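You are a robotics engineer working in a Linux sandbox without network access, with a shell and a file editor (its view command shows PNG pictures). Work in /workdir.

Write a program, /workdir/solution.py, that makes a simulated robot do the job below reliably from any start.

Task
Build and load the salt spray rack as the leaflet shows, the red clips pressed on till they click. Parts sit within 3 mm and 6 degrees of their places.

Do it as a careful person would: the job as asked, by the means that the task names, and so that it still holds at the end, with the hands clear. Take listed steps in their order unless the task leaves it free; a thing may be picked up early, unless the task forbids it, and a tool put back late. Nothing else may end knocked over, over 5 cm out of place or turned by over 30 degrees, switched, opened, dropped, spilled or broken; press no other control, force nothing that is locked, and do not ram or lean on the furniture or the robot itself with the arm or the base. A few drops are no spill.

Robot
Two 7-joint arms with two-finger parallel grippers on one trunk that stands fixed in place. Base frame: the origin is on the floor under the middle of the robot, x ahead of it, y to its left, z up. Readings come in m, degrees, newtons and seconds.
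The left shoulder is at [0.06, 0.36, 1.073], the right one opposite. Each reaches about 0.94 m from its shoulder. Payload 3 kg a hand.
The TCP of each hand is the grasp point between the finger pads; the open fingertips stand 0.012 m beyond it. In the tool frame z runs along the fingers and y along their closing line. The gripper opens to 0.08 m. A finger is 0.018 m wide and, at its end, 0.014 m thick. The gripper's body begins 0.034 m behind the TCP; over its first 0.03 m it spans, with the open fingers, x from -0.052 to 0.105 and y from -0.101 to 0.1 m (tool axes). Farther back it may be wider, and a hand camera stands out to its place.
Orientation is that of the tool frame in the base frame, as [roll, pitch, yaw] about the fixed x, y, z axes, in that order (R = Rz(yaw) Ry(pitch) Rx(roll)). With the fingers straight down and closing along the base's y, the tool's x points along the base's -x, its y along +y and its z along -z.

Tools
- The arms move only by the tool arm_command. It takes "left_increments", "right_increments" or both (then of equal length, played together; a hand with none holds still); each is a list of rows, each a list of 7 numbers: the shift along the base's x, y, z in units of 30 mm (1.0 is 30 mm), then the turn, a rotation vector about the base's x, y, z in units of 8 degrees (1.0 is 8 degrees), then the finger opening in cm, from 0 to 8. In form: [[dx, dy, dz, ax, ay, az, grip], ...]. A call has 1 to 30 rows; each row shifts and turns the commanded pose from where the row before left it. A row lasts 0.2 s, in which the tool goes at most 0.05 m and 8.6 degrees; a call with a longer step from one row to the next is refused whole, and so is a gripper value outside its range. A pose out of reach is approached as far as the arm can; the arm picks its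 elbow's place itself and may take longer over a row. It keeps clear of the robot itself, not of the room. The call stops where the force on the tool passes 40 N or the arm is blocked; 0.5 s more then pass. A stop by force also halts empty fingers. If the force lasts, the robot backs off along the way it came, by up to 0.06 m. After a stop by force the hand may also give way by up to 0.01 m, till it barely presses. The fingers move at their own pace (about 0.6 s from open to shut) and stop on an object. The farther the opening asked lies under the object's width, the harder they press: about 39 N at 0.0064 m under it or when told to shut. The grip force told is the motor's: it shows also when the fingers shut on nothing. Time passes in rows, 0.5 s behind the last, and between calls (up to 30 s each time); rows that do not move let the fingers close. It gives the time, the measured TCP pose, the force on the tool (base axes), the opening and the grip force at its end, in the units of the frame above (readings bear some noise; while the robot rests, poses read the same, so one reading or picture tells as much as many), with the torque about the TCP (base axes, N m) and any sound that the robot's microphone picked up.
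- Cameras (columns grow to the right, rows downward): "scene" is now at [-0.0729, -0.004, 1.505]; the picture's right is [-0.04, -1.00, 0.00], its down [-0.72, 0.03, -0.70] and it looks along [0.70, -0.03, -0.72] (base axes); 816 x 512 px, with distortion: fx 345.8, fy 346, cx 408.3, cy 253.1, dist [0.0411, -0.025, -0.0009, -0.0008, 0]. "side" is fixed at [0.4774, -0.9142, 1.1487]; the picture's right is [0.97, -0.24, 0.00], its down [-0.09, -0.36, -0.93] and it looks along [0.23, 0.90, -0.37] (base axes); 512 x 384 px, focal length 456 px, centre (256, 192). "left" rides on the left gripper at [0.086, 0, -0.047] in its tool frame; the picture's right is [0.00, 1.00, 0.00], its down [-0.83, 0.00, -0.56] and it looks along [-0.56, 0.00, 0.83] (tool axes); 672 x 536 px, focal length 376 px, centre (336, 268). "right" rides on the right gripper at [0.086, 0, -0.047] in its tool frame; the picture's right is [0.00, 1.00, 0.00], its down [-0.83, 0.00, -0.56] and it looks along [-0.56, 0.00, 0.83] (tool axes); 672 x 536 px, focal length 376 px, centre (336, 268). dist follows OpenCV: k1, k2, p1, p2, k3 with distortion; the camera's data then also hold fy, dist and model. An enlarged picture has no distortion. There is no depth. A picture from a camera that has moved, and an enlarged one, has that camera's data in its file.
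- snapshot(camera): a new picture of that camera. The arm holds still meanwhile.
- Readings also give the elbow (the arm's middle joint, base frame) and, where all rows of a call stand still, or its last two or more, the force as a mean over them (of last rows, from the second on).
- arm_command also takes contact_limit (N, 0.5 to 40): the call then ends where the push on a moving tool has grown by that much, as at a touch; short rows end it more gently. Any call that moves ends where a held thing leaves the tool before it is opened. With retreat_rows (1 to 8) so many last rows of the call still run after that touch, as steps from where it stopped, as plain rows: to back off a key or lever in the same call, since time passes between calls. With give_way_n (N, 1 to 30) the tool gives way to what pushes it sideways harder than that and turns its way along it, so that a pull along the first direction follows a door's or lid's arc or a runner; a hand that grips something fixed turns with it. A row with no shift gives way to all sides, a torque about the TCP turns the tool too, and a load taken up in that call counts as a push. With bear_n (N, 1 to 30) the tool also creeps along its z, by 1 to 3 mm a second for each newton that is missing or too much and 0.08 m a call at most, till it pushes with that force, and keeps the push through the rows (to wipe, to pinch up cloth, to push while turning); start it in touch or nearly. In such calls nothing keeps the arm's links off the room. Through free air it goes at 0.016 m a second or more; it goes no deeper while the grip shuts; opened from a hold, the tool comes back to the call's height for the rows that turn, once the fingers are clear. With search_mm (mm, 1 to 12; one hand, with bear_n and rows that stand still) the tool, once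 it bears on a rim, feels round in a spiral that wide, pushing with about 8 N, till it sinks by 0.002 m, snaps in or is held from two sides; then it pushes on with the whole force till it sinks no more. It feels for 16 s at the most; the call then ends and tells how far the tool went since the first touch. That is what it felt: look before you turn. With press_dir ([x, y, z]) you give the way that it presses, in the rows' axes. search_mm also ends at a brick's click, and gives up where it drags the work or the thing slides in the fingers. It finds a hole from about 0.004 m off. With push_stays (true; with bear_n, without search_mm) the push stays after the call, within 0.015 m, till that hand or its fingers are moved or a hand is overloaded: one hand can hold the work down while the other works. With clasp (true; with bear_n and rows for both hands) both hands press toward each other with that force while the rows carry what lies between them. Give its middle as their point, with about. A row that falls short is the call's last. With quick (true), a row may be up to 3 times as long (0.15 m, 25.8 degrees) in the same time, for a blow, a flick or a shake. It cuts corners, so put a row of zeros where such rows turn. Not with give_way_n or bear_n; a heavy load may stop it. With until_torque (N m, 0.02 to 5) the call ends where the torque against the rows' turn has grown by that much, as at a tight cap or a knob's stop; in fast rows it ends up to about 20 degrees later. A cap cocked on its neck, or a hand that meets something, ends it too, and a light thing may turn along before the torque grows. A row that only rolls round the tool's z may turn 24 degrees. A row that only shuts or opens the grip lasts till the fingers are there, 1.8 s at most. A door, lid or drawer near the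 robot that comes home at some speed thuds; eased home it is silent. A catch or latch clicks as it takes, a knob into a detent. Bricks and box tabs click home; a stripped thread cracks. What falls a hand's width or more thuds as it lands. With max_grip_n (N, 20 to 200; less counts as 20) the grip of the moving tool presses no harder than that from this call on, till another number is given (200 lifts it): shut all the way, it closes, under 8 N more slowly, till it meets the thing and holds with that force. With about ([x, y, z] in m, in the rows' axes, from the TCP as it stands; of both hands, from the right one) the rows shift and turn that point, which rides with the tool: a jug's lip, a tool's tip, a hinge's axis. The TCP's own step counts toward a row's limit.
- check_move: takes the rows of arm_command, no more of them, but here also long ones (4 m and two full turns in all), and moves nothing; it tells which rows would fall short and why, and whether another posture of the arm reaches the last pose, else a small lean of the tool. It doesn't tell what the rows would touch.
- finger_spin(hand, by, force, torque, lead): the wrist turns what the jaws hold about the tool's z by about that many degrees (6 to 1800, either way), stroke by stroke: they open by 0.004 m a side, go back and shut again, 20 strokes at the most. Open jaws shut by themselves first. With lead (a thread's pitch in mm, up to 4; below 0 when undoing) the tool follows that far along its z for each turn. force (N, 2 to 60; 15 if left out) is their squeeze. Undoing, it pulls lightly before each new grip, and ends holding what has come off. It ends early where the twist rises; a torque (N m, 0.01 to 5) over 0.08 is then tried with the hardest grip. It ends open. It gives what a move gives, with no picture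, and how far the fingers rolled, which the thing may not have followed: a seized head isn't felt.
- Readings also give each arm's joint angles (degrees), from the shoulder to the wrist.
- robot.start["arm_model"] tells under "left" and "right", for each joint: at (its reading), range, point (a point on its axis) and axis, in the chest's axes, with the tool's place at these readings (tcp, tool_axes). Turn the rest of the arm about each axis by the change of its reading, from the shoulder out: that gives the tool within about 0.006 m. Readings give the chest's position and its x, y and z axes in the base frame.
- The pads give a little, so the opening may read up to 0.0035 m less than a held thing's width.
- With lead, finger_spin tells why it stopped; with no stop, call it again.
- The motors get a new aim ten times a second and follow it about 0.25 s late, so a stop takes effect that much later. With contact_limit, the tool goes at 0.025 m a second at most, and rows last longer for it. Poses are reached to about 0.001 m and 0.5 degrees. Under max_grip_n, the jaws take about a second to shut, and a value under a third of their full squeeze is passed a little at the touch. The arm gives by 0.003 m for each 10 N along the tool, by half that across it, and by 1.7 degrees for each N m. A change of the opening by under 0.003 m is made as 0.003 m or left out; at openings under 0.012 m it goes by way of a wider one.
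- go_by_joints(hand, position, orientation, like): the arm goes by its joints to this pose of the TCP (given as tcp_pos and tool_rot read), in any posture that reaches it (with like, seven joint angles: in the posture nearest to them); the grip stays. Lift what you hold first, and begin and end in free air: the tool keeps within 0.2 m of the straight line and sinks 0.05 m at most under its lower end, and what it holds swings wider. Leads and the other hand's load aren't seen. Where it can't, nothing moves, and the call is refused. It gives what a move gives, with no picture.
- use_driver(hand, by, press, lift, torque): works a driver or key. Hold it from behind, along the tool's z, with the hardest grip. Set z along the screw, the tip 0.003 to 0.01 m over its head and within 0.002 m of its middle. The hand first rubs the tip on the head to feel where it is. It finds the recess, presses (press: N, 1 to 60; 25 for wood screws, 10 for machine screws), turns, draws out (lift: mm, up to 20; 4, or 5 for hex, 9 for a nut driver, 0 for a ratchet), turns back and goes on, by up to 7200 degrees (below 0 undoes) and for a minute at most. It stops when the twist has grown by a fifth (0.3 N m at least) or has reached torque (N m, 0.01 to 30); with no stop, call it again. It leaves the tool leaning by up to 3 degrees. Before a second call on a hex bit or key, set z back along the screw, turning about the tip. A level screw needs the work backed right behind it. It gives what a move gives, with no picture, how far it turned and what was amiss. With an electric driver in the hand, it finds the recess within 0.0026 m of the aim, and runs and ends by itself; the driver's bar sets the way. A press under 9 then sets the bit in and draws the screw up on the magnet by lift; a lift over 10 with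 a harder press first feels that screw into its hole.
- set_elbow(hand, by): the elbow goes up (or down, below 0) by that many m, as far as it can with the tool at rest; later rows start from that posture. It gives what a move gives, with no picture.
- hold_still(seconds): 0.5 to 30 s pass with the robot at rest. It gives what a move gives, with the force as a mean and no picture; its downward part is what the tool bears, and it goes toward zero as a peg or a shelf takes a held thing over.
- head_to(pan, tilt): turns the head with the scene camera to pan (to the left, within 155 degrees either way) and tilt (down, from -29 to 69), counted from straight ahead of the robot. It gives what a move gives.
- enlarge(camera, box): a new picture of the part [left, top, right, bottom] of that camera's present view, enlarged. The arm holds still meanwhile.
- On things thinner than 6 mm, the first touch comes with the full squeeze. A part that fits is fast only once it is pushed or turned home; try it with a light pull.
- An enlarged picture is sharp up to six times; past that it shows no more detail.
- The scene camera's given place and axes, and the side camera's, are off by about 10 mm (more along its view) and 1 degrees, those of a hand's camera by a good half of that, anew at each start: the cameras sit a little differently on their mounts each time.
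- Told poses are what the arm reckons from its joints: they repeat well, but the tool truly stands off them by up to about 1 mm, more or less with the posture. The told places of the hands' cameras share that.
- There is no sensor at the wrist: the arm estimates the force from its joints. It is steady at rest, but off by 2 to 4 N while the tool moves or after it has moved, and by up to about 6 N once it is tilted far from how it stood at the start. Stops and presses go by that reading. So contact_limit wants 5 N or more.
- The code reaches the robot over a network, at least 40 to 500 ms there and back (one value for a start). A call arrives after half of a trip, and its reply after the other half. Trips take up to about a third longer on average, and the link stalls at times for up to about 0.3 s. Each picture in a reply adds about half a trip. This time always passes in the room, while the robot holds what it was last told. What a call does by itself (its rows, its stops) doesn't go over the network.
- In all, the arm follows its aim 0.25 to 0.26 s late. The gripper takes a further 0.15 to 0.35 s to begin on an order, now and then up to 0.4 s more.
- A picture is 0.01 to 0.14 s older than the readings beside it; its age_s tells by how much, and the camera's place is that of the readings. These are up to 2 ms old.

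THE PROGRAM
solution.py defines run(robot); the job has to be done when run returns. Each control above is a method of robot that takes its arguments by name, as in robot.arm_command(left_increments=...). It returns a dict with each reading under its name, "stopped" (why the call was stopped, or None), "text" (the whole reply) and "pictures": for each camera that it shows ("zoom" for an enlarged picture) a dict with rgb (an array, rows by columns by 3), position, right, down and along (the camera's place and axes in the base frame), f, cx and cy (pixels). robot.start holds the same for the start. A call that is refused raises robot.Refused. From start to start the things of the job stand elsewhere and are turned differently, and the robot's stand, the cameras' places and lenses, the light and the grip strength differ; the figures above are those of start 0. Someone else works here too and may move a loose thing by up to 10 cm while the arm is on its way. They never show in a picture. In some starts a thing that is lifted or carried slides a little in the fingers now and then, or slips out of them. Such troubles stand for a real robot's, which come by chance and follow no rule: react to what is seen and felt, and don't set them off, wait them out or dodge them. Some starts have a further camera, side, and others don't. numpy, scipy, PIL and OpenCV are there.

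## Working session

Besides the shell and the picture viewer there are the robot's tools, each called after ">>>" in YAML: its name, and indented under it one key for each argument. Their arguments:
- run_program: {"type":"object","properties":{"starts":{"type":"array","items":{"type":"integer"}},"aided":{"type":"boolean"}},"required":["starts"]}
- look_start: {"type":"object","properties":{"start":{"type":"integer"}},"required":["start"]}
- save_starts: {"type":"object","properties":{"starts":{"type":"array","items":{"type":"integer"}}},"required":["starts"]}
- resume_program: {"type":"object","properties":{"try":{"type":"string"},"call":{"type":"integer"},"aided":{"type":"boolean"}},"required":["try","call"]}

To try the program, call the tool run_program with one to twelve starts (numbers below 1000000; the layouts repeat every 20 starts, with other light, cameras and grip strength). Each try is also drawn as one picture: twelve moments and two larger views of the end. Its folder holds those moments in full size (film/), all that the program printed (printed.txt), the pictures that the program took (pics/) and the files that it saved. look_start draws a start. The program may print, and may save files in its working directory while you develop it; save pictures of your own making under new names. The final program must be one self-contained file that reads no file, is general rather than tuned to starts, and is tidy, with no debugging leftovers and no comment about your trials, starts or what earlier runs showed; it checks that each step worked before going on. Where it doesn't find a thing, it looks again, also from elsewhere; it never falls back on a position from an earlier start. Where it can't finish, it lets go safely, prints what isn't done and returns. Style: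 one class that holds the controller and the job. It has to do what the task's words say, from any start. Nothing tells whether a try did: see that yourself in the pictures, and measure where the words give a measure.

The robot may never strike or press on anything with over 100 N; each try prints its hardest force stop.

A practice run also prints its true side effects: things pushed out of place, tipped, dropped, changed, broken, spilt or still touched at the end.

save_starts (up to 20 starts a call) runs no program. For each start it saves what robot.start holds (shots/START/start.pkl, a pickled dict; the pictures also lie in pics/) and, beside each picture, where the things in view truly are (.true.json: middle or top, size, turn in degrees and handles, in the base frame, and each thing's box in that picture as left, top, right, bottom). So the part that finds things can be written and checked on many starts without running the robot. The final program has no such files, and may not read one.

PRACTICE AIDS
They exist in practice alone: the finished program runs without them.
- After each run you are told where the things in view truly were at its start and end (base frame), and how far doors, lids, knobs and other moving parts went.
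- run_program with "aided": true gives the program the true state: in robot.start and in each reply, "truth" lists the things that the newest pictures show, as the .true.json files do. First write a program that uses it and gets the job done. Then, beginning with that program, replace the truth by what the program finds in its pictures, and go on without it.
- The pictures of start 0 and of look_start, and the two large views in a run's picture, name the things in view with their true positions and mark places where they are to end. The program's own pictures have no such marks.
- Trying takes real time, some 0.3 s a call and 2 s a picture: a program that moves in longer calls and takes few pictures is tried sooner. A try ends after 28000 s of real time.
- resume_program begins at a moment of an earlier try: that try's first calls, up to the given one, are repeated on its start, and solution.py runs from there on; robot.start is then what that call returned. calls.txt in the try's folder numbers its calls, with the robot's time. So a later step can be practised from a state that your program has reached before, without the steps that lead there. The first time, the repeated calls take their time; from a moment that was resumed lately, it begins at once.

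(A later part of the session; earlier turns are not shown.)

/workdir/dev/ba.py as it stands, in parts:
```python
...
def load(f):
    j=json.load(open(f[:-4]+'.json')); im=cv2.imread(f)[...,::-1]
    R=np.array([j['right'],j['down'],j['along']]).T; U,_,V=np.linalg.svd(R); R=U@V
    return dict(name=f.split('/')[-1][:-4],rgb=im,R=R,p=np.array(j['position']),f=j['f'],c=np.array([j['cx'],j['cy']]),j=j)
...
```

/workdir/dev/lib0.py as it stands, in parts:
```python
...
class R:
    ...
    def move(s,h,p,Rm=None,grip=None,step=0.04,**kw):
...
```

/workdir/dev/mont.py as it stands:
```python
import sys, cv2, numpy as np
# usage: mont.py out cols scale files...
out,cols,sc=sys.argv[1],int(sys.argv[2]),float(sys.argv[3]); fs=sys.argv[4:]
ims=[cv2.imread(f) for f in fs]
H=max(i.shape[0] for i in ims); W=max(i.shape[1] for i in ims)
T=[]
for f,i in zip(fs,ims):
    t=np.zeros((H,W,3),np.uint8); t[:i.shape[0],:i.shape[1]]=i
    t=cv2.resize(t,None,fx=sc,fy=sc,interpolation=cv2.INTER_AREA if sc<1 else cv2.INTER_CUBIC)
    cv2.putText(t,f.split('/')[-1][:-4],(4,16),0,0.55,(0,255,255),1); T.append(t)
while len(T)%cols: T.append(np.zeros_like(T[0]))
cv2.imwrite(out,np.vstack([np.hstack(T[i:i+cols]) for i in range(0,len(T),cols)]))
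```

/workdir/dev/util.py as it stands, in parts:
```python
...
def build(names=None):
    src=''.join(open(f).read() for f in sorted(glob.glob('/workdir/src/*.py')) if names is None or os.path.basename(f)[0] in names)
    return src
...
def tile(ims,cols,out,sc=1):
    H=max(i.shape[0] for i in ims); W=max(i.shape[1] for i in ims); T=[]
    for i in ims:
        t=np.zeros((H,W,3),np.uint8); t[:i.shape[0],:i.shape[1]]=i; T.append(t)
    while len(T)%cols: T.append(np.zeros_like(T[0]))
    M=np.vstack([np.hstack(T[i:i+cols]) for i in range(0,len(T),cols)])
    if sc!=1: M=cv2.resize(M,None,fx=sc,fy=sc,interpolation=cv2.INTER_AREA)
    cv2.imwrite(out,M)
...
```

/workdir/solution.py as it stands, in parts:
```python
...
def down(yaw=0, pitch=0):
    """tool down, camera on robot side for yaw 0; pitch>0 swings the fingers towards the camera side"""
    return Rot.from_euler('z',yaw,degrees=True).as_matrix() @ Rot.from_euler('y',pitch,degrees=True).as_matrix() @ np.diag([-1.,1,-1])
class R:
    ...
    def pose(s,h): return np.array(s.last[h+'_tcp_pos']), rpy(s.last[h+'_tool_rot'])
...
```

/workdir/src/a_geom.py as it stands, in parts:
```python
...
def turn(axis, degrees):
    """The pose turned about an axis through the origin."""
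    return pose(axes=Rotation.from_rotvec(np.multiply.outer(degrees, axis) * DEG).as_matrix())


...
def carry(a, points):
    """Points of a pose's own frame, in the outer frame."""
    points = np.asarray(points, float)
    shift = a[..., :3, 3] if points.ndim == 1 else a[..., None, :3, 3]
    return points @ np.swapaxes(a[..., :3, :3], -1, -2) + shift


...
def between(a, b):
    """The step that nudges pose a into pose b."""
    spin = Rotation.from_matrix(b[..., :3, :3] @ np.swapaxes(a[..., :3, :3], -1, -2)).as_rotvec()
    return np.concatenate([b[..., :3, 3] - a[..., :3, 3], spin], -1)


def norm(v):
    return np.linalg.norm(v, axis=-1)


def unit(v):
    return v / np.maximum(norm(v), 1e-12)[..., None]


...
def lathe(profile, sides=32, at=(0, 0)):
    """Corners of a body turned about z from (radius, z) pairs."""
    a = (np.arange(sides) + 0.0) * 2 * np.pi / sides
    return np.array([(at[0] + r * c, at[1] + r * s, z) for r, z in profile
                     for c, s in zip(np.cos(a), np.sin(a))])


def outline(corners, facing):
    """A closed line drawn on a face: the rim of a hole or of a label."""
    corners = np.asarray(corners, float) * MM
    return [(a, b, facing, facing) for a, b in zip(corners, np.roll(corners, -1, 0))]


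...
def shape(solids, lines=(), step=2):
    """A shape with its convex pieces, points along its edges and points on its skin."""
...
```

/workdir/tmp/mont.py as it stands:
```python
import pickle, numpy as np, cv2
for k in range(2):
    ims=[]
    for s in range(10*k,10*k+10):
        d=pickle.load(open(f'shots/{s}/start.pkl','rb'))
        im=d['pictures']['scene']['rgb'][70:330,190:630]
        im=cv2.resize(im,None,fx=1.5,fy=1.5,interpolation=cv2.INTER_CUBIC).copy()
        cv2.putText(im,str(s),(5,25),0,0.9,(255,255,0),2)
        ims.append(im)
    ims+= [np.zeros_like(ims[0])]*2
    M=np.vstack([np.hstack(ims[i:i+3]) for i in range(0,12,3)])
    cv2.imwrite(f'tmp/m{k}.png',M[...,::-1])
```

View /workdir/tmp/a.png

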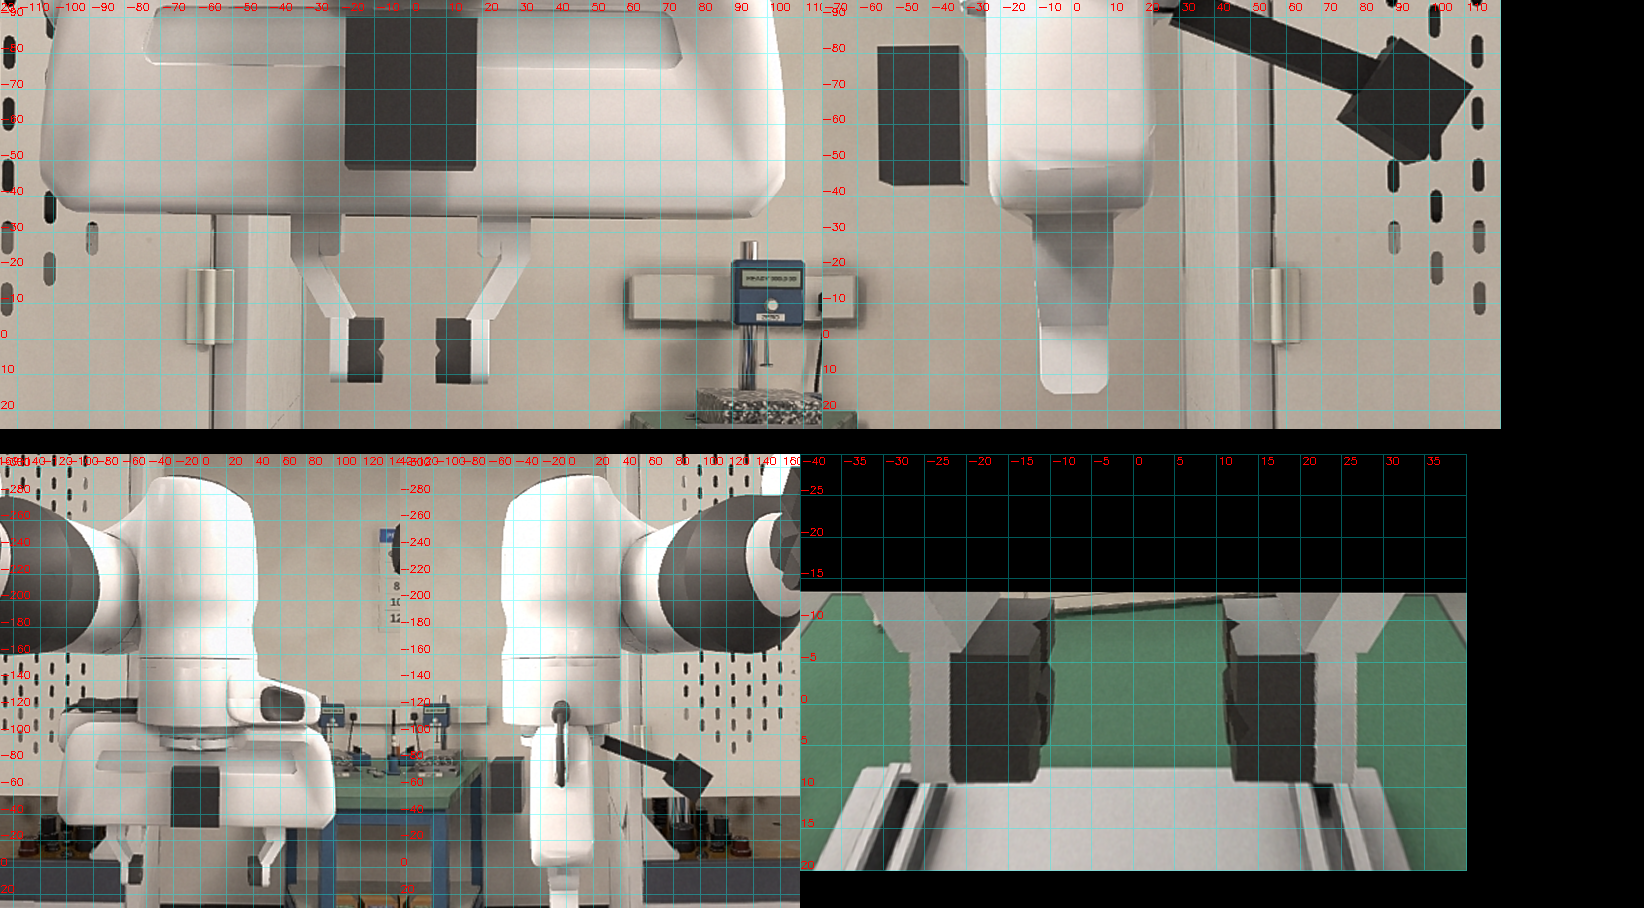

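```bash
cd /workdir
cat > src/b_shapes.py <<'E'


# ---------------------------------------------------------------------------------------------
# The things of the job. Each part's origin is its lowest point on its axis when it is in place.
# ---------------------------------------------------------------------------------------------

def socket(length, width, depth, wall, lead, where):
    """The four walls of a slot that runs along x; their tops slope down to both sides."""
    section = [(0, 0), (0, depth), (lead, depth + lead), (wall - lead, depth + lead), (wall, depth), (wall, 0)]
    walls = []
    for s in (-1, 1):
        walls.append([(e * (length / 2 + wall), s * (width / 2 + d), z) for d, z in section for e in (-1, 1)])
        walls.append([(s * (length / 2 + d), e * (width / 2 + lead), z) for d, z in section for e in (-1, 1)])
    return [carry(where, np.array(w) * MM) / MM for w in walls]


def flat_rectangle(x, y, z):
    return [(x[0], y[0], z), (x[1], y[0], z), (x[1], y[1], z), (x[0], y[1], z)]


def at_mm(x, y, z):
    return pose(np.array([x, y, z]) * MM)


PLATE = 14
CHEEK_SEATS = [at_mm(28, y, PLATE) for y in (85, -85)]
PANEL_SEAT = at_mm(-70, -55, PLATE) @ turn(Y, 20)
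COLLECTOR_SEAT = at_mm(-60, 70, PLATE)
NOTCH, HOLE_PITCH = 26, 50

BASE = shape([box(180, 230, (0, PLATE)), lathe([(20.5, PLATE), (20.5, PLATE + 15)], at=(-60, 70))]
             + [w for seat in CHEEK_SEATS for w in socket(90.8, 8.8, 15, 7.2, 2, seat)]
             + socket(50.8, 2.6, 19, 4.6, 1.3, PANEL_SEAT @ turn(Z, 90)),
             outline(lathe([(16.5, PLATE + 15)], at=(-60, 70)), Z)
             + [line for y in (-50, 0, 50)
                for line in outline(flat_rectangle((-32, -20), (y - 20, y + 20), PLATE + 1), Z)], step=4)

FRAME_BOARD = shape([box(260, 220, (0, 8))]
                    + [box((-117, -13), (y - 11, y + 11), (8, 21)) for y in (20, 85)]
                    + [box((x - 5, x + 5), (-100, -30), (8, 22)) for x in (-100, -40)]
                    + [box((22, 126), (y - 5, y + 5), (8, 18)) for y in (-55, 55)], step=4)

HOLDERS = [(x, y) for x in (-95, -35) for y in (-70, 0, 70)] + [(90, 0)]
SPECIMEN_BOARD = shape([box(260, 220, (0, 8)), box((28, 42), (-100, -36), (8, 24))]
                       + [lathe([(14, 8), (14, 32)], 20, at) for at in HOLDERS],
                       [line for at in HOLDERS for line in outline(lathe([(6.2, 32)], 12, at), Z)], step=4)


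def upright_slab(section, thickness):
    return np.array([(x, y, z) for x, z in section for y in (-thickness / 2, thickness / 2)])


CHEEK = shape([box(90, 8, (0, 63)),
               upright_slab([(-17.5, 0), (17.5, 0), (17.5, 73), (15.5, 75), (-15.5, 75), (-17.5, 73)], 8)]
              + [upright_slab([(34.5 * s, 0), (45 * s, 0), (45 * s, 75), (36.5 * s, 75), (34.5 * s, 73)], 8)
                 for s in (-1, 1)])

BAR = shape([box(26, 160, (0, 12)), box(16, 200, (0, 12)), box(26, (90, 100), (0, 12)), box(26, (-100, -90), (0, 12))],
            [line for y in (-HOLE_PITCH, 0, HOLE_PITCH) for z, facing in ((12, Z), (0, -Z))
             for line in outline(lathe([(6.7, z)], 18, (0, y)), facing)])

CLIP = shape([box(85.6, 15.6, (9.2, 19.8)), box(22, (4.3, 7.8), (0, 10)), box(22, (-7.8, -4.3), (0, 10))], step=1.5)

BOLT = shape([lathe([(4.8, 0), (5.9, 1.5), (5.9, 46)], 24), lathe([(10.39, 45), (10.39, 51.6), (9.4, 52.5)], 6)],
             step=1.5)

PANEL = shape([box(2, 50, (0, 70))])

COLLECTOR = shape([lathe([(16, 0), (16, 60)])], outline(lathe([(13, 60)]), Z))

FUNNEL = shape([lathe([(5, 0), (5, 26)], 24), lathe([(5, 25), (28, 53), (28, 63)])], outline(lathe([(26.5, 63)]), Z))

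# The gripper in its tool frame. A finger is given for a shut gripper, on the side of +y.
FINGER = shape([box(18, (0, 14.5), (-6, 12)),
                np.r_[box(18, (8, 16), (-6, -6)), box(21, (11, 27), (-36, -21))]], step=4)
PALM = shape([box(43, 205, (-105, -34)), box((-52, -20), 36, (-84, -42)), box((72, 112), 32, (-86, -45)),
              np.r_[box((20, 20), 12, (-98, -84)), box((80, 80), 12, (-78, -64))],
              lathe([(46, -295), (46, -100)], 12), box(110, 175, (-148, -105))], step=10)
CAMERA = pose((0.086, 0, -0.047), Rotation.from_matrix([[0, -0.827, -0.562], [1, 0, 0], [0, -0.562, 0.827]]).as_matrix())
DOWN = turn(Y, 180)


def finger_poses(opening):
    return [turn(Z, a) @ pose(Y * opening / 2) for a in (0, 180)]
E
cat > src/d_arm.py <<'E'


# ---------------------------------------------------------------------------------------------
# The arms' joints
# ---------------------------------------------------------------------------------------------

def make_arm(model, chest):
    axes = unit(np.array(model["axis"]) @ chest[:3, :3].T)
    tool = chest @ pose(model["tcp"], Rotation.from_matrix(np.array(model["tool_axes"]).T).as_matrix())
    low, high = np.array(model["range"]).T * DEG
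    return Record(axes=axes, points=carry(chest, model["point"]), tool=tool, low=low, high=high,
                  at=np.array(model["at"]) * DEG, twist_sign=-np.sign(axes[6] @ tool[:3, 2]))


def forward(arm, joints):
    """Tool poses, and the points and axes of the joints, for a stack of joint angles."""
    spin, shift = np.tile(np.eye(3), (len(joints), 1, 1)), np.zeros((len(joints), 3))
    points, axes = [], []
    for axis, point, angle in zip(arm.axes, arm.points, (joints - arm.at).T[:, :, None, None]):
        points.append(spin @ point + shift)
        axes.append(spin @ axis)
        k = np.cross(np.eye(3), axis)
        spin = spin @ (np.eye(3) + np.sin(angle) * k + (1 - np.cos(angle)) * (k @ k))
        shift = points[-1] - spin @ point
    return pose(shift, spin) @ arm.tool, np.stack(points, 1), np.stack(axes, 1)


def solve_arm(arm, tools):
    """Joint angles with the elbow up for a stack of tool poses, and how strained each posture is
    (infinite where the pose is out of reach)."""
    easy = np.array([0, 25, 0, 100, 0, 55, 0]) * DEG
    care = np.array([0, 0, 0.5, 0, 0.15, 0, 0])
    middle = (arm.low[6] + arm.high[6]) / 2
    joints = np.tile(easy, (len(tools), 1))
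    joints[:, 6] = arm.twist_sign * lean_and_twist(tools)[1]
    low = np.r_[arm.low[:3], 27 * DEG, arm.low[4:6], -99]
    high = np.r_[arm.high[:6], 99]
    for i in range(16):
        now, points, axes = forward(arm, joints)
        error = between(now, tools) * [1, 1, 1, 0.3, 0.3, 0.3]
        slope = np.concatenate([np.cross(axes, now[:, None, :3, 3] - points), 0.3 * axes], 2)
        drift = care * (easy - joints) * (i < 11)
        square = np.swapaxes(slope, 1, 2) @ slope + np.eye(6) * (0.002 if i < 5 else 0.0001)
        rest = error - np.einsum("nj,njk->nk", drift, slope)
        step = drift + (slope @ np.linalg.solve(square, rest[..., None]))[..., 0]
        joints = np.clip(joints + step / np.maximum(1, np.abs(step).max(1) / 0.5)[:, None], low, high)
    joints[:, 6] = (joints[:, 6] - middle + np.pi) % (2 * np.pi) + middle - np.pi
    room = np.minimum(joints - arm.low, arm.high - joints) / DEG
    elbow, wrist = joints[:, 3] / DEG, joints[:, 5] / DEG
    strain = (np.maximum(0, 30 - room.min(1)) / 15) ** 2 + (np.maximum(0, 60 - elbow) / 15) ** 2 \
        + (np.maximum(0, wrist - 110) / 20) ** 2 + (joints[:, 2] / DEG / 40) ** 2 + (joints[:, 4] / DEG / 70) ** 2
    return joints, np.where((norm(error) < MM) & (room.min(1) > 6) & (elbow > 33) & (wrist < 150), strain, np.inf)


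def lean_and_twist(tools):
    """A tool's orientation as a turn about the vertical, followed by a lean from straight down."""
    fingers = tools[..., :3, 2]
    lean = unit(np.cross(-Z, fingers)) * np.arccos(np.clip(-fingers[..., 2:], -1, 1))
    level = Rotation.from_rotvec(-lean).as_matrix() @ tools[..., :3, :3]
    return lean, np.arctan2(-level[..., 1, 0], -level[..., 0, 0])


def tool_pose(at, lean, twist):
    return pose(at, Rotation.from_rotvec(lean).as_matrix()) @ turn(Z, twist / DEG) @ DOWN
E
cat > dev/t1.py <<'E'
from util import *
import pickle,time
S={}; exec(build('abcd'),S); globals().update(S)
for s in range(20):
    d=pickle.load(open(f'../shots/{s}/start.pkl','rb')); print(s,[(c,round(p['f']),p['rgb'].shape[:2],'dist' in p) for c,p in d['pictures'].items()], round(d['pictures']['left']['cx'],1))
d=pickle.load(open('../shots/17/start.pkl','rb'))
chest=pose(d['chest position'],np.array(d['chest axes']).T)
arm=make_arm(d['arm_model']['left'],chest); ar=make_arm(d['arm_model']['right'],chest)
def T(p,r): return pose(p,Rotation.from_euler('xyz',r,degrees=True).as_matrix())
L=[([0.7481, 0.1151, 0.924],[-179.8, -19.9, 179.9],[15.9, 64.6, 5.1, 35.8, 1.9, 98.5, 18.8]),([0.7609, 0.1347, 0.8928],[180.0, -5.1, 50.4],[3.1, 45.9, 21.0, 79.8, -23.7, 56.6, -98.5]),([0.6668, 0.283, 0.8698],[-179.9, 14.9, -99.9],[49.0, 34.4, -40.8, 113.8, 10.5, 40.1, 85.4])]
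R=[([0.5757, -0.2618, 0.8541],[-179.9, 29.9, -109.7],[-25.3, 19.4, 33.8, 136.5, 50.7, 21.0, -111.4]),([0.5497, -0.1924, 1.1185],[-179.4, 55.5, -89.3],[35.8, -9.0, -31.6, 129.4, 57.0, 67.2, -114.1]),([0.7006, 0.062, 0.8619],[179.9, -10.0, -109.9],[31.5, 64.6, 7.1, 46.0, -12.3, 78.2, -31.7])]
for a,LL in((arm,L),(ar,R)):
  for p,r,q in LL:
    t=T(p,r); print(np.round(between(forward(a,np.array([q])*DEG)[0][0],t)*1000,1)); j,c=solve_arm(a,t[None]); print(np.round(j/DEG),c,q, np.abs(tool_pose(t[:3,3],*lean_and_twist(t))-t).max())
t0=time.time(); solve_arm(arm,np.tile(t,(5000,1,1))); print(time.time()-t0)
for n in 'BASE FRAME_BOARD SPECIMEN_BOARD CHEEK BAR CLIP BOLT PANEL COLLECTOR FUNNEL FINGER PALM'.split(): print(n,len(S[n].edges.at),S[n].edges.sharp.sum(),len(S[n].skin),end='; ')
E
cd dev; time python3 t1.py
```

```text
0 [('scene', 346, (512, 816), True), ('right', 376, (536, 672), False), ('left', 376, (536, 672), False), ('side', 456, (384, 512), False)] 336.0
1 [('scene', 355, (512, 816), True), ('right', 376, (536, 672), False), ('left', 376, (536, 672), False), ('side', 457, (384, 512), False)] 336.0
2 [('scene', 371, (512, 816), True), ('right', 376, (536, 672), False), ('left', 376, (536, 672), False), ('side', 446, (384, 512), False)] 336.0
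3 [('scene', 399, (512, 816), True), ('right', 376, (536, 672), False), ('left', 376, (536, 672), False), ('side', 478, (384, 512), False)] 336.0
4 [('scene', 361, (512, 816), True), ('right', 376, (536, 672), False), ('left', 376, (536, 672), False), ('side', 433, (384, 512), False)] 336.0
5 [('scene', 426, (512, 816), True), ('right', 376, (536, 672), False), ('left', 376, (536, 672), False), ('side', 481, (384, 512), False)] 336.0
6 [('scene', 338, (512, 816), True), ('right', 376, (536, 672), False), ('left', 376, (536, 672), False), ('side', 494, (384, 512), False)] 336.0
7 [('scene', 419, (512, 816), True), ('right', 376, (536, 672), False), ('left', 376, (536, 672), False), ('side', 440, (384, 512), False)] 336.0
8 [('scene', 344, (512, 816), True), ('right', 376, (536, 672), False), ('left', 376, (536, 672), False), ('side', 468, (384, 512), False)] 336.0
9 [('scene', 362, (512, 816), True), ('right', 376, (536, 672), False), ('left', 376, (536, 672), False), ('side', 426, (384, 512), False)] 336.0
10 [('scene', 343, (512, 816), True), ('right', 376, (536, 672), False), ('left', 376, (536, 672), False), ('side', 500, (384, 512), False)] 336.0
11 [('scene', 423, (512, 816), True), ('right', 376, (536, 672), False), ('left', 376, (536, 672), False), ('side', 441, (384, 512), False)] 336.0
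12 [('scene', 332, (512, 816), True), ('right', 376, (536, 672), False), ('left', 376, (536, 672), False), ('side', 488, (384, 512), False)] 336.0
13 [('scene', 393, (512, 816), True), ('right', 376, (536, 672), False), ('left', 376, (536, 672), False), ('side', 528, (384, 512), False)] 336.0
14 [('scene', 408, (512, 816), True), ('right', 376, (536, 672), False), ('left', 376, (536, 672), False), ('side', 473, (384, 512), False)] 336.0
15 [('scene', 402, (512, 816), True), ('right', 376, (536, 672), False), ('left', 376, (536, 672), False), ('side', 432, (384, 512), False)] 336.0
16 [('scene', 420, (512, 816), True), ('right', 376, (536, 672), False), ('left', 376, (536, 672), False), ('side', 528, (384, 512), False)] 336.0
17 [('scene', 332, (512, 816), True), ('right', 376, (536, 672), False), ('left', 376, (536, 672), False), ('side', 528, (384, 512), False)] 336.0
18 [('scene', 425, (512, 816), True), ('right', 376, (536, 672), False), ('left', 376, (536, 672), False), ('side', 469, (384, 512), False)] 336.0
19 [('scene', 414, (512, 816), True), ('right', 376, (536, 672), False), ('left', 376, (536, 672), False), ('side', 444, (384, 512), False)] 336.0
[ 0.3  0.   0.2  0.1  0.1 -0.7]
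[[17. 65.  1. 35.  5. 99. 18.]] [2.80237497] [15.9, 64.6, 5.1, 35.8, 1.9, 98.5, 18.8] 7.216449660063518e-16
[-0.5 -0.6 -0.1  0.9  0.4 -1. ]
[[  20.   44.   -1.   81.   -5.   54. -108.]] [0.00579633] [3.1, 45.9, 21.0, 79.8, -23.7, 56.6, -98.5] 2.0539125955565396e-15
[ 0.2 -0.3 -0.6 -0.6  0.6 -0.7]
[[ 14.  27.  -4. 113. -20.  42. 105.]] [1.28115573] [49.0, 34.4, -40.8, 113.8, 10.5, 40.1, 85.4] 4.440892098500626e-16
[-0.1 -0.  -0.1 -0.4 -0.6 -0.3]
[[   0.   17.    8.  135.   62.   27. -118.]] [0.82635832] [-25.3, 19.4, 33.8, 136.5, 50.7, 21.0, -111.4] 3.885780586188048e-16
[-0.5  0.2 -0.2 -1.3  0.7 -0.2]
[[   3.   -8.   -1.  129.   61.   71. -116.]] [0.74841199] [35.8, -9.0, -31.6, 129.4, 57.0, 67.2, -114.1] 2.220446049250313e-16
[ 0.2  0.   0.5 -0.4 -0.2 -1. ]
[[ 35.  64.  -1.  46.  -5.  78. -34.]] [0.87643661] [31.5, 64.6, 7.1, 46.0, -12.3, 78.2, -31.7] 1.6653345369377348e-16
0.2995462417602539
BASE 1374 1246 581; FRAME_BOARD 880 880 600; SPECIMEN_BOARD 1608 768 600; CHEEK 614 614 545; BAR 696 696 490; CLIP 382 382 566; BOLT 918 198 540; PANEL 244 244 600; COLLECTOR 1120 160 600; FUNNEL 1360 312 586; FINGER 125 101 600; PALM 510 342 483; 
real	0m1.287s
user	0m1.122s
sys	0m0.169s
```

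```bash
cd /workdir; cat dev/lib0.py > solution.py; cat >> solution.py <<'E'
import time
def run(robot):
    s=R(robot); h='left'
    t0=time.time()
    s.move(h,[0.7,0.1,0.92],down(0,10))
    def cmd(row,n=1,**kw):
        p0,R0=s.pose(h)
        r=s.last=robot.arm_command(left_increments=[[row[0]/30,row[1]/30,row[2]/30,row[3]/8,row[4]/8,row[5]/8,row[6]]]*n,**kw)
        p1,R1=s.pose(h)
        print(row,n,kw,'->',np.round((p1-p0)*1000,1),np.round(Rot.from_matrix(R1@R0.T).as_rotvec(degrees=True),2),r['left_wrist_force'],r['left_opening'],r['time'],r['stopped'])
    print(s.last['left_tcp_pos'],s.last['left_tool_rot'])
    for row in ([0,0,0,0,0,0,8],[0,0,0,0,0,0,8],[.3,0,0,0,0,0,8],[.3,0,0,0,0,0,8],[-.3,0,0,0,0,0,8],[0,.5,0,0,0,0,8],[0,-.5,0,0,0,0,8],[1,0,0,0,0,0,8],[-1,0,0,0,0,0,8],[0,1,0,0,0,0,8],[0,-1,0,0,0,0,8],[0,3,0,0,0,0,8],[0,-3,0,0,0,0,8],[0,0,0,0,0,.5,8],[0,0,0,0,0,-.5,8],[0,0,0,.5,0,0,8],[0,0,0,0,.5,0,8],[0,0,-20,0,0,0,8],[0,0,20,0,0,0,8],[0,0,0,0,0,0,8]): cmd(row)
    cmd([0,0,-5,0,0,0,8],4,contact_limit=6)
    cmd([0,0,5,0,0,0,8],4)
    cmd([0,0,-2,0,0,0,8],10,contact_limit=6)
    cmd([0,0,20,0,0,0,8],1)
    cmd([0,0,0,0,0,0,3],1)
    cmd([0,0,0,0,0,0,0],1)
    print(s.last['text'])
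    cmd([0,0,0,0,0,0,1.3],1)
    cmd([0,0,0,0,0,0,1.0],1)
    cmd([0,0,0,0,0,0,8],1)
    print(time.time()-t0)
    for b in ([0,0,672,536],[100,100,300,500],[300,300,340,340],[-20,300,200,600],[100.5,100.5,300.2,200.7]):
        try:
            t0=time.time(); r=robot.enlarge(camera='left',box=b); p=r['pictures']['zoom']; print(b,p['rgb'].shape,p['f'],p['cx'],p['cy'],r['text'],time.time()-t0)
        except robot.Refused as e: print(b,'refused',e)
    t0=time.time()
    r=robot.go_by_joints(hand='left',position=[0.6,0.3,1.0],orientation=[180,0,20]); print(r['text'],time.time()-t0)
E
```

```text
(no output)
```

>>> run_program:
  starts: [17]

```text
start 17: the program ran to its end; ended at 52 s after 36 calls; force stops 0; side effects: none; picture: runs/005_start17/film.png
truly, at the start (base frame, m): rack cheek middle [0.678, 0.464, 0.785], turned -89.0 degrees; hanger bar middle [0.79, 0.381, 0.764], turned -89.0 degrees; rack cheek middle [0.68, 0.399, 0.785], turned -89.0 degrees; hanger bar middle [0.848, 0.382, 0.764], turned -89.0 degrees; zinc sample bolt middle [0.603, -0.185, 0.766], turned 175.0 degrees; zinc sample bolt middle [0.694, -0.226, 0.774], turned 28.0 degrees; passivated sample bolt middle [0.609, -0.069, 0.766], turned -144.0 degrees; passivated sample bolt middle [0.715, -0.09, 0.774], turned -90.0 degrees; oxide sample bolt middle [0.801, -0.134, 0.774], turned -176.0 degrees; oxide sample bolt middle [0.92, -0.244, 0.766], turned 52.0 degrees; fog collector middle [0.785, -0.09, 0.778], turned -90.0 degrees; fog funnel middle [0.859, -0.123, 0.779], turned -96.0 degrees; reference panel middle [0.785, -0.228, 0.783], turned -90.0 degrees; locking clip middle [0.676, 0.338, 0.763], turned -89.0 degrees; locking clip middle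 [0.629, 0.214, 0.748], turned -45.0 degrees; frame board middle [0.745, 0.38, 0.751], turned -89.0 degrees
truly, at the end (base frame, m): rack cheek middle [0.678, 0.464, 0.785], turned -89.0 degrees; hanger bar middle [0.79, 0.381, 0.764], turned -89.0 degrees; rack cheek middle [0.68, 0.399, 0.785], turned -89.0 degrees; hanger bar middle [0.848, 0.382, 0.764], turned -89.0 degrees; zinc sample bolt middle [0.603, -0.185, 0.766], turned 175.0 degrees; zinc sample bolt middle [0.694, -0.226, 0.774], turned 28.0 degrees; passivated sample bolt middle [0.609, -0.069, 0.766], turned -144.0 degrees; passivated sample bolt middle [0.715, -0.09, 0.774], turned -90.0 degrees; oxide sample bolt middle [0.801, -0.134, 0.774], turned -176.0 degrees; oxide sample bolt middle [0.92, -0.244, 0.766], turned 52.0 degrees; fog collector middle [0.785, -0.09, 0.778], turned -90.0 degrees; fog funnel middle [0.859, -0.123, 0.779], turned -96.0 degrees; reference panel middle [0.785, -0.228, 0.783], turned -90.0 degrees; locking clip middle [0.676, 0.338, 0.763], turned -89.0 degrees; locking clip middle [0.629, 0.214, 0.748], turned -45.0 degrees; frame board middle [0.745, 0.38, 0.751], turned -89.0 degrees
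3 37.2 None
[0, 0, 0, 0, 0, 0, 0] 1 {} -> [0. 0. 0.] [0. 0. 0.] [1.9, 0.6, -0.7] 0.0 38.7 None
time: 38.7
left_tcp_pos: [0.7001, 0.0998, 0.92]
left_tool_rot: [179.5, -10.4, -179.7]
left_wrist_force: [1.9, 0.6, -0.7]
left_mean force: [1.91, 0.63, -0.72]
left_torque: [-0.04, 0.34, -0.01]
left_opening: 0.0
left_grasp_force: 24.7
left_joint angles: [17.1, 40.3, 5.6, 80.2, -0.3, 69.6, 22.1]
left_elbow: [0.313, 0.274, 1.2612]
right_tcp_pos: [0.6469, -0.2214, 1.0621]
right_tool_rot: [179.9, -0.1, -180.0]
right_wrist_force: [0.6, -1.3, -2.4]
right_mean force: [0.67, -1.35, -2.48]
right_torque: [0.06, 0.05, -0.03]
right_opening: 0.08
right_grasp_force: 0.0
right_joint angles: [8.7, 10.0, 4.8, 107.1, -0.8, 63.1, 13.8]
right_elbow: [0.193, -0.333, 1.37]
left joints allow a turn about the tool's z of: [250.0, -110.0]
chest position: [-0.0, 0.0001, 1.073]
chest axes: [[1.0, 0.0, 0.0], [0.0, 1.0, 0.0], [0.0, 0.0, 1.0]]
head pan, tilt: [10.6, 45.5]
[0, 0, 0, 0, 0, 0, 1.3] 1 {} -> [0. 0. 0.] [0. 0. 0.] [1.9, 0.7, -0.7] 0.013 40.3 None
[0, 0, 0, 0, 0, 0, 1.0] 1 {} -> [0. 0. 0.] [0. 0. 0.] [1.9, 0.7, -0.6] 0.01 41.9 None
[0, 0, 0, 0, 0, 0, 8] 1 {} -> [0. 0. 0.] [0. 0. 0.] [1.9, 0.7, -0.7] 0.08 43.7 None
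28.58096981048584
[0, 0, 672, 536] (536, 672, 3) 376.1 336.0 268.0 1.00 times; it has an f, cx and cy of its own 0.75840163230896
[100, 100, 300, 500] (536, 672, 3) 503.9 450.2 225.1 1.34 times; it has an f, cx and cy of its own 0.836467981338501
[300, 300, 340, 340] (536, 672, 3) 5039.2 550.4 -428.8 13.40 times; it has an f, cx and cy of its own 0.7527925968170166
[-20, 300, 200, 600] refused -20 is not a number from 0 to 672
[100.5, 100.5, 300.2, 200.7] (536, 672, 3) 1265.5 792.5 663.1 3.36 times; it has an f, cx and cy of its own 1.0351030826568604
time: 51.3
left_tcp_pos: [0.6, 0.3004, 0.9996]
left_tool_rot: [-179.8, 0.1, 20.0]
left_wrist_force: [1.5, -0.6, 0.8]
left_torque: [0.12, 0.34, -0.14]
left_opening: 0.08
left_grasp_force: 0.0
left_joint angles: [-73.2, 37.1, 87.4, 121.9, -42.4, 63.9, -124.4]
left_elbow: [0.195, 0.522, 1.323]
right_tcp_pos: [0.6469, -0.2213, 1.0621]
right_tool_rot: [179.9, -0.1, -180.0]
right_wrist_force: [0.2, -0.7, -0.2]
right_torque: [0.1, 0.03, -0.05]
right_opening: 0.08
right_grasp_force: 0.1
right_joint angles: [8.7, 10.0, 4.8, 107.1, -0.8, 63.1, 13.8]
right_elbow: [0.193, -0.333, 1.37]
chest position: [-0.0, 0.0002, 1.073]
chest axes: [[1.0, 0.0001, 0.0], [-0.0001, 1.0, 0.0], [0.0, 0.0, 1.0]]
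head pan, tilt: [10.6, 45.5] 2.982407569885254
```

```bash
cd /workdir; head -32 runs/005*/printed.txt
```

```text
[0.7004, 0.1006, 0.9211] [-179.9, -10.1, -179.8]
[0, 0, 0, 0, 0, 0, 8] 1 {} -> [ 0.  -1.4 -1.4] [ 0.1   0.   -0.02] [2.2, -0.4, 0.8] 0.08 5.2 None
[0, 0, 0, 0, 0, 0, 8] 1 {} -> [0.1 0.  0.1] [-0.1  -0.    0.02] [2.2, -0.4, 0.8] 0.08 6.3 None
[0.3, 0, 0, 0, 0, 0, 8] 1 {} -> [-0.1  0.   0. ] [ 0.1   0.   -0.02] [2.2, -0.5, 0.7] 0.08 7.5 None
[0.3, 0, 0, 0, 0, 0, 8] 1 {} -> [0. 0. 0.] [0. 0. 0.] [2.2, -0.5, 0.8] 0.08 8.7 None
[-0.3, 0, 0, 0, 0, 0, 8] 1 {} -> [0. 0. 0.] [0. 0. 0.] [2.2, -0.5, 0.8] 0.08 10.0 None
[0, 0.5, 0, 0, 0, 0, 8] 1 {} -> [-0.1  1.2  0. ] [-0.1  -0.    0.02] [2.5, -0.5, 0.7] 0.08 11.1 None
[0, -0.5, 0, 0, 0, 0, 8] 1 {} -> [ 0.2 -1.1 -0.1] [ 0.1   0.   -0.02] [2.3, -0.3, 0.8] 0.08 12.3 None
[1, 0, 0, 0, 0, 0, 8] 1 {} -> [1.  0.3 0.1] [0. 0. 0.] [2.1, -0.1, 1.0] 0.08 13.6 None
[-1, 0, 0, 0, 0, 0, 8] 1 {} -> [-0.9 -0.2  0.1] [-0.1  -0.    0.02] [2.1, -0.2, 0.8] 0.08 14.8 None
[0, 1, 0, 0, 0, 0, 8] 1 {} -> [-0.3  1.2 -0.2] [0. 0. 0.] [2.1, -0.2, 0.7] 0.08 15.9 None
[0, -1, 0, 0, 0, 0, 8] 1 {} -> [ 0.  -1.1  0.2] [ 0.1   0.   -0.02] [2.2, 0.0, 0.7] 0.08 17.1 None
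[0, 3, 0, 0, 0, 0, 8] 1 {} -> [0.4 3.5 0.3] [-0.1  -0.    0.02] [2.1, -0.4, 1.1] 0.08 18.2 None
[0, -3, 0, 0, 0, 0, 8] 1 {} -> [-0.4 -3.7 -0.1] [ 0.1   0.   -0.02] [2.2, 0.3, 0.8] 0.08 19.4 None
[0, 0, 0, 0, 0, 0.5, 8] 1 {} -> [0.1 0.1 0.1] [0. 0. 0.] [2.3, 0.2, 0.8] 0.08 20.5 None
[0, 0, 0, 0, 0, -0.5, 8] 1 {} -> [0. 0. 0.] [0. 0. 0.] [2.3, 0.1, 0.7] 0.08 21.6 None
[0, 0, 0, 0.5, 0, 0, 8] 1 {} -> [-0.1 -0.1  0.1] [0.49 0.1  0.01] [2.5, 0.2, 1.0] 0.08 22.8 None
[0, 0, 0, 0, 0.5, 0, 8] 1 {} -> [ 0.1  0.  -0.2] [0. 0. 0.] [2.4, 0.2, 1.0] 0.08 24.0 None
[0, 0, -20, 0, 0, 0, 8] 1 {} -> [ -0.2   0.8 -19. ] [-0.   0.1 -0. ] [2.8, 0.2, 0.7] 0.08 25.2 None
[0, 0, 20, 0, 0, 0, 8] 1 {} -> [ 0.2 -0.3 18.4] [-0.   0.1  0. ] [3.1, -1.3, -0.3] 0.08 26.4 None
[0, 0, 0, 0, 0, 0, 8] 1 {} -> [-0.3 -0.1  0.6] [0. 0. 0.] [3.0, -1.2, 0.2] 0.08 27.6 None
[0, 0, -5, 0, 0, 0, 8] 4 {'contact_limit': 6} -> [  0.2  -0.1 -19.6] [-0.   0.1 -0. ] [2.1, -0.7, 0.0] 0.08 29.4 None
[0, 0, 5, 0, 0, 0, 8] 4 {} -> [-0.1  0.1 20.1] [ 0.  -0.1  0. ] [2.0, -1.1, -1.1] 0.08 31.1 None
[0, 0, -2, 0, 0, 0, 8] 10 {'contact_limit': 6} -> [ -0.2  -0.1 -20.4] [-0.   0.1 -0. ] [2.0, -0.4, 0.2] 0.08 34.0 None
[0, 0, 20, 0, 0, 0, 8] 1 {} -> [ 0.1  0.3 19.3] [0. 0. 0.] [1.7, 0.9, -1.2] 0.08 35.2 None
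[0, 0, 0, 0, 0, 0, 3] 1 {} -> [ 0.  -0.1  0.5] [ 0.  -0.1  0. ] [1.9, 0.6, -0.8] 0.03 37.2 None
[0, 0, 0, 0, 0, 0, 0] 1 {} -> [0. 0. 0.] [0. 0. 0.] [1.9, 0.6, -0.7] 0.0 38.7 None
time: 38.7
left_tcp_pos: [0.7001, 0.0998, 0.92]
left_tool_rot: [179.5, -10.4, -179.7]
left_wrist_force: [1.9, 0.6, -0.7]
left_mean force: [1.91, 0.63, -0.72]
```

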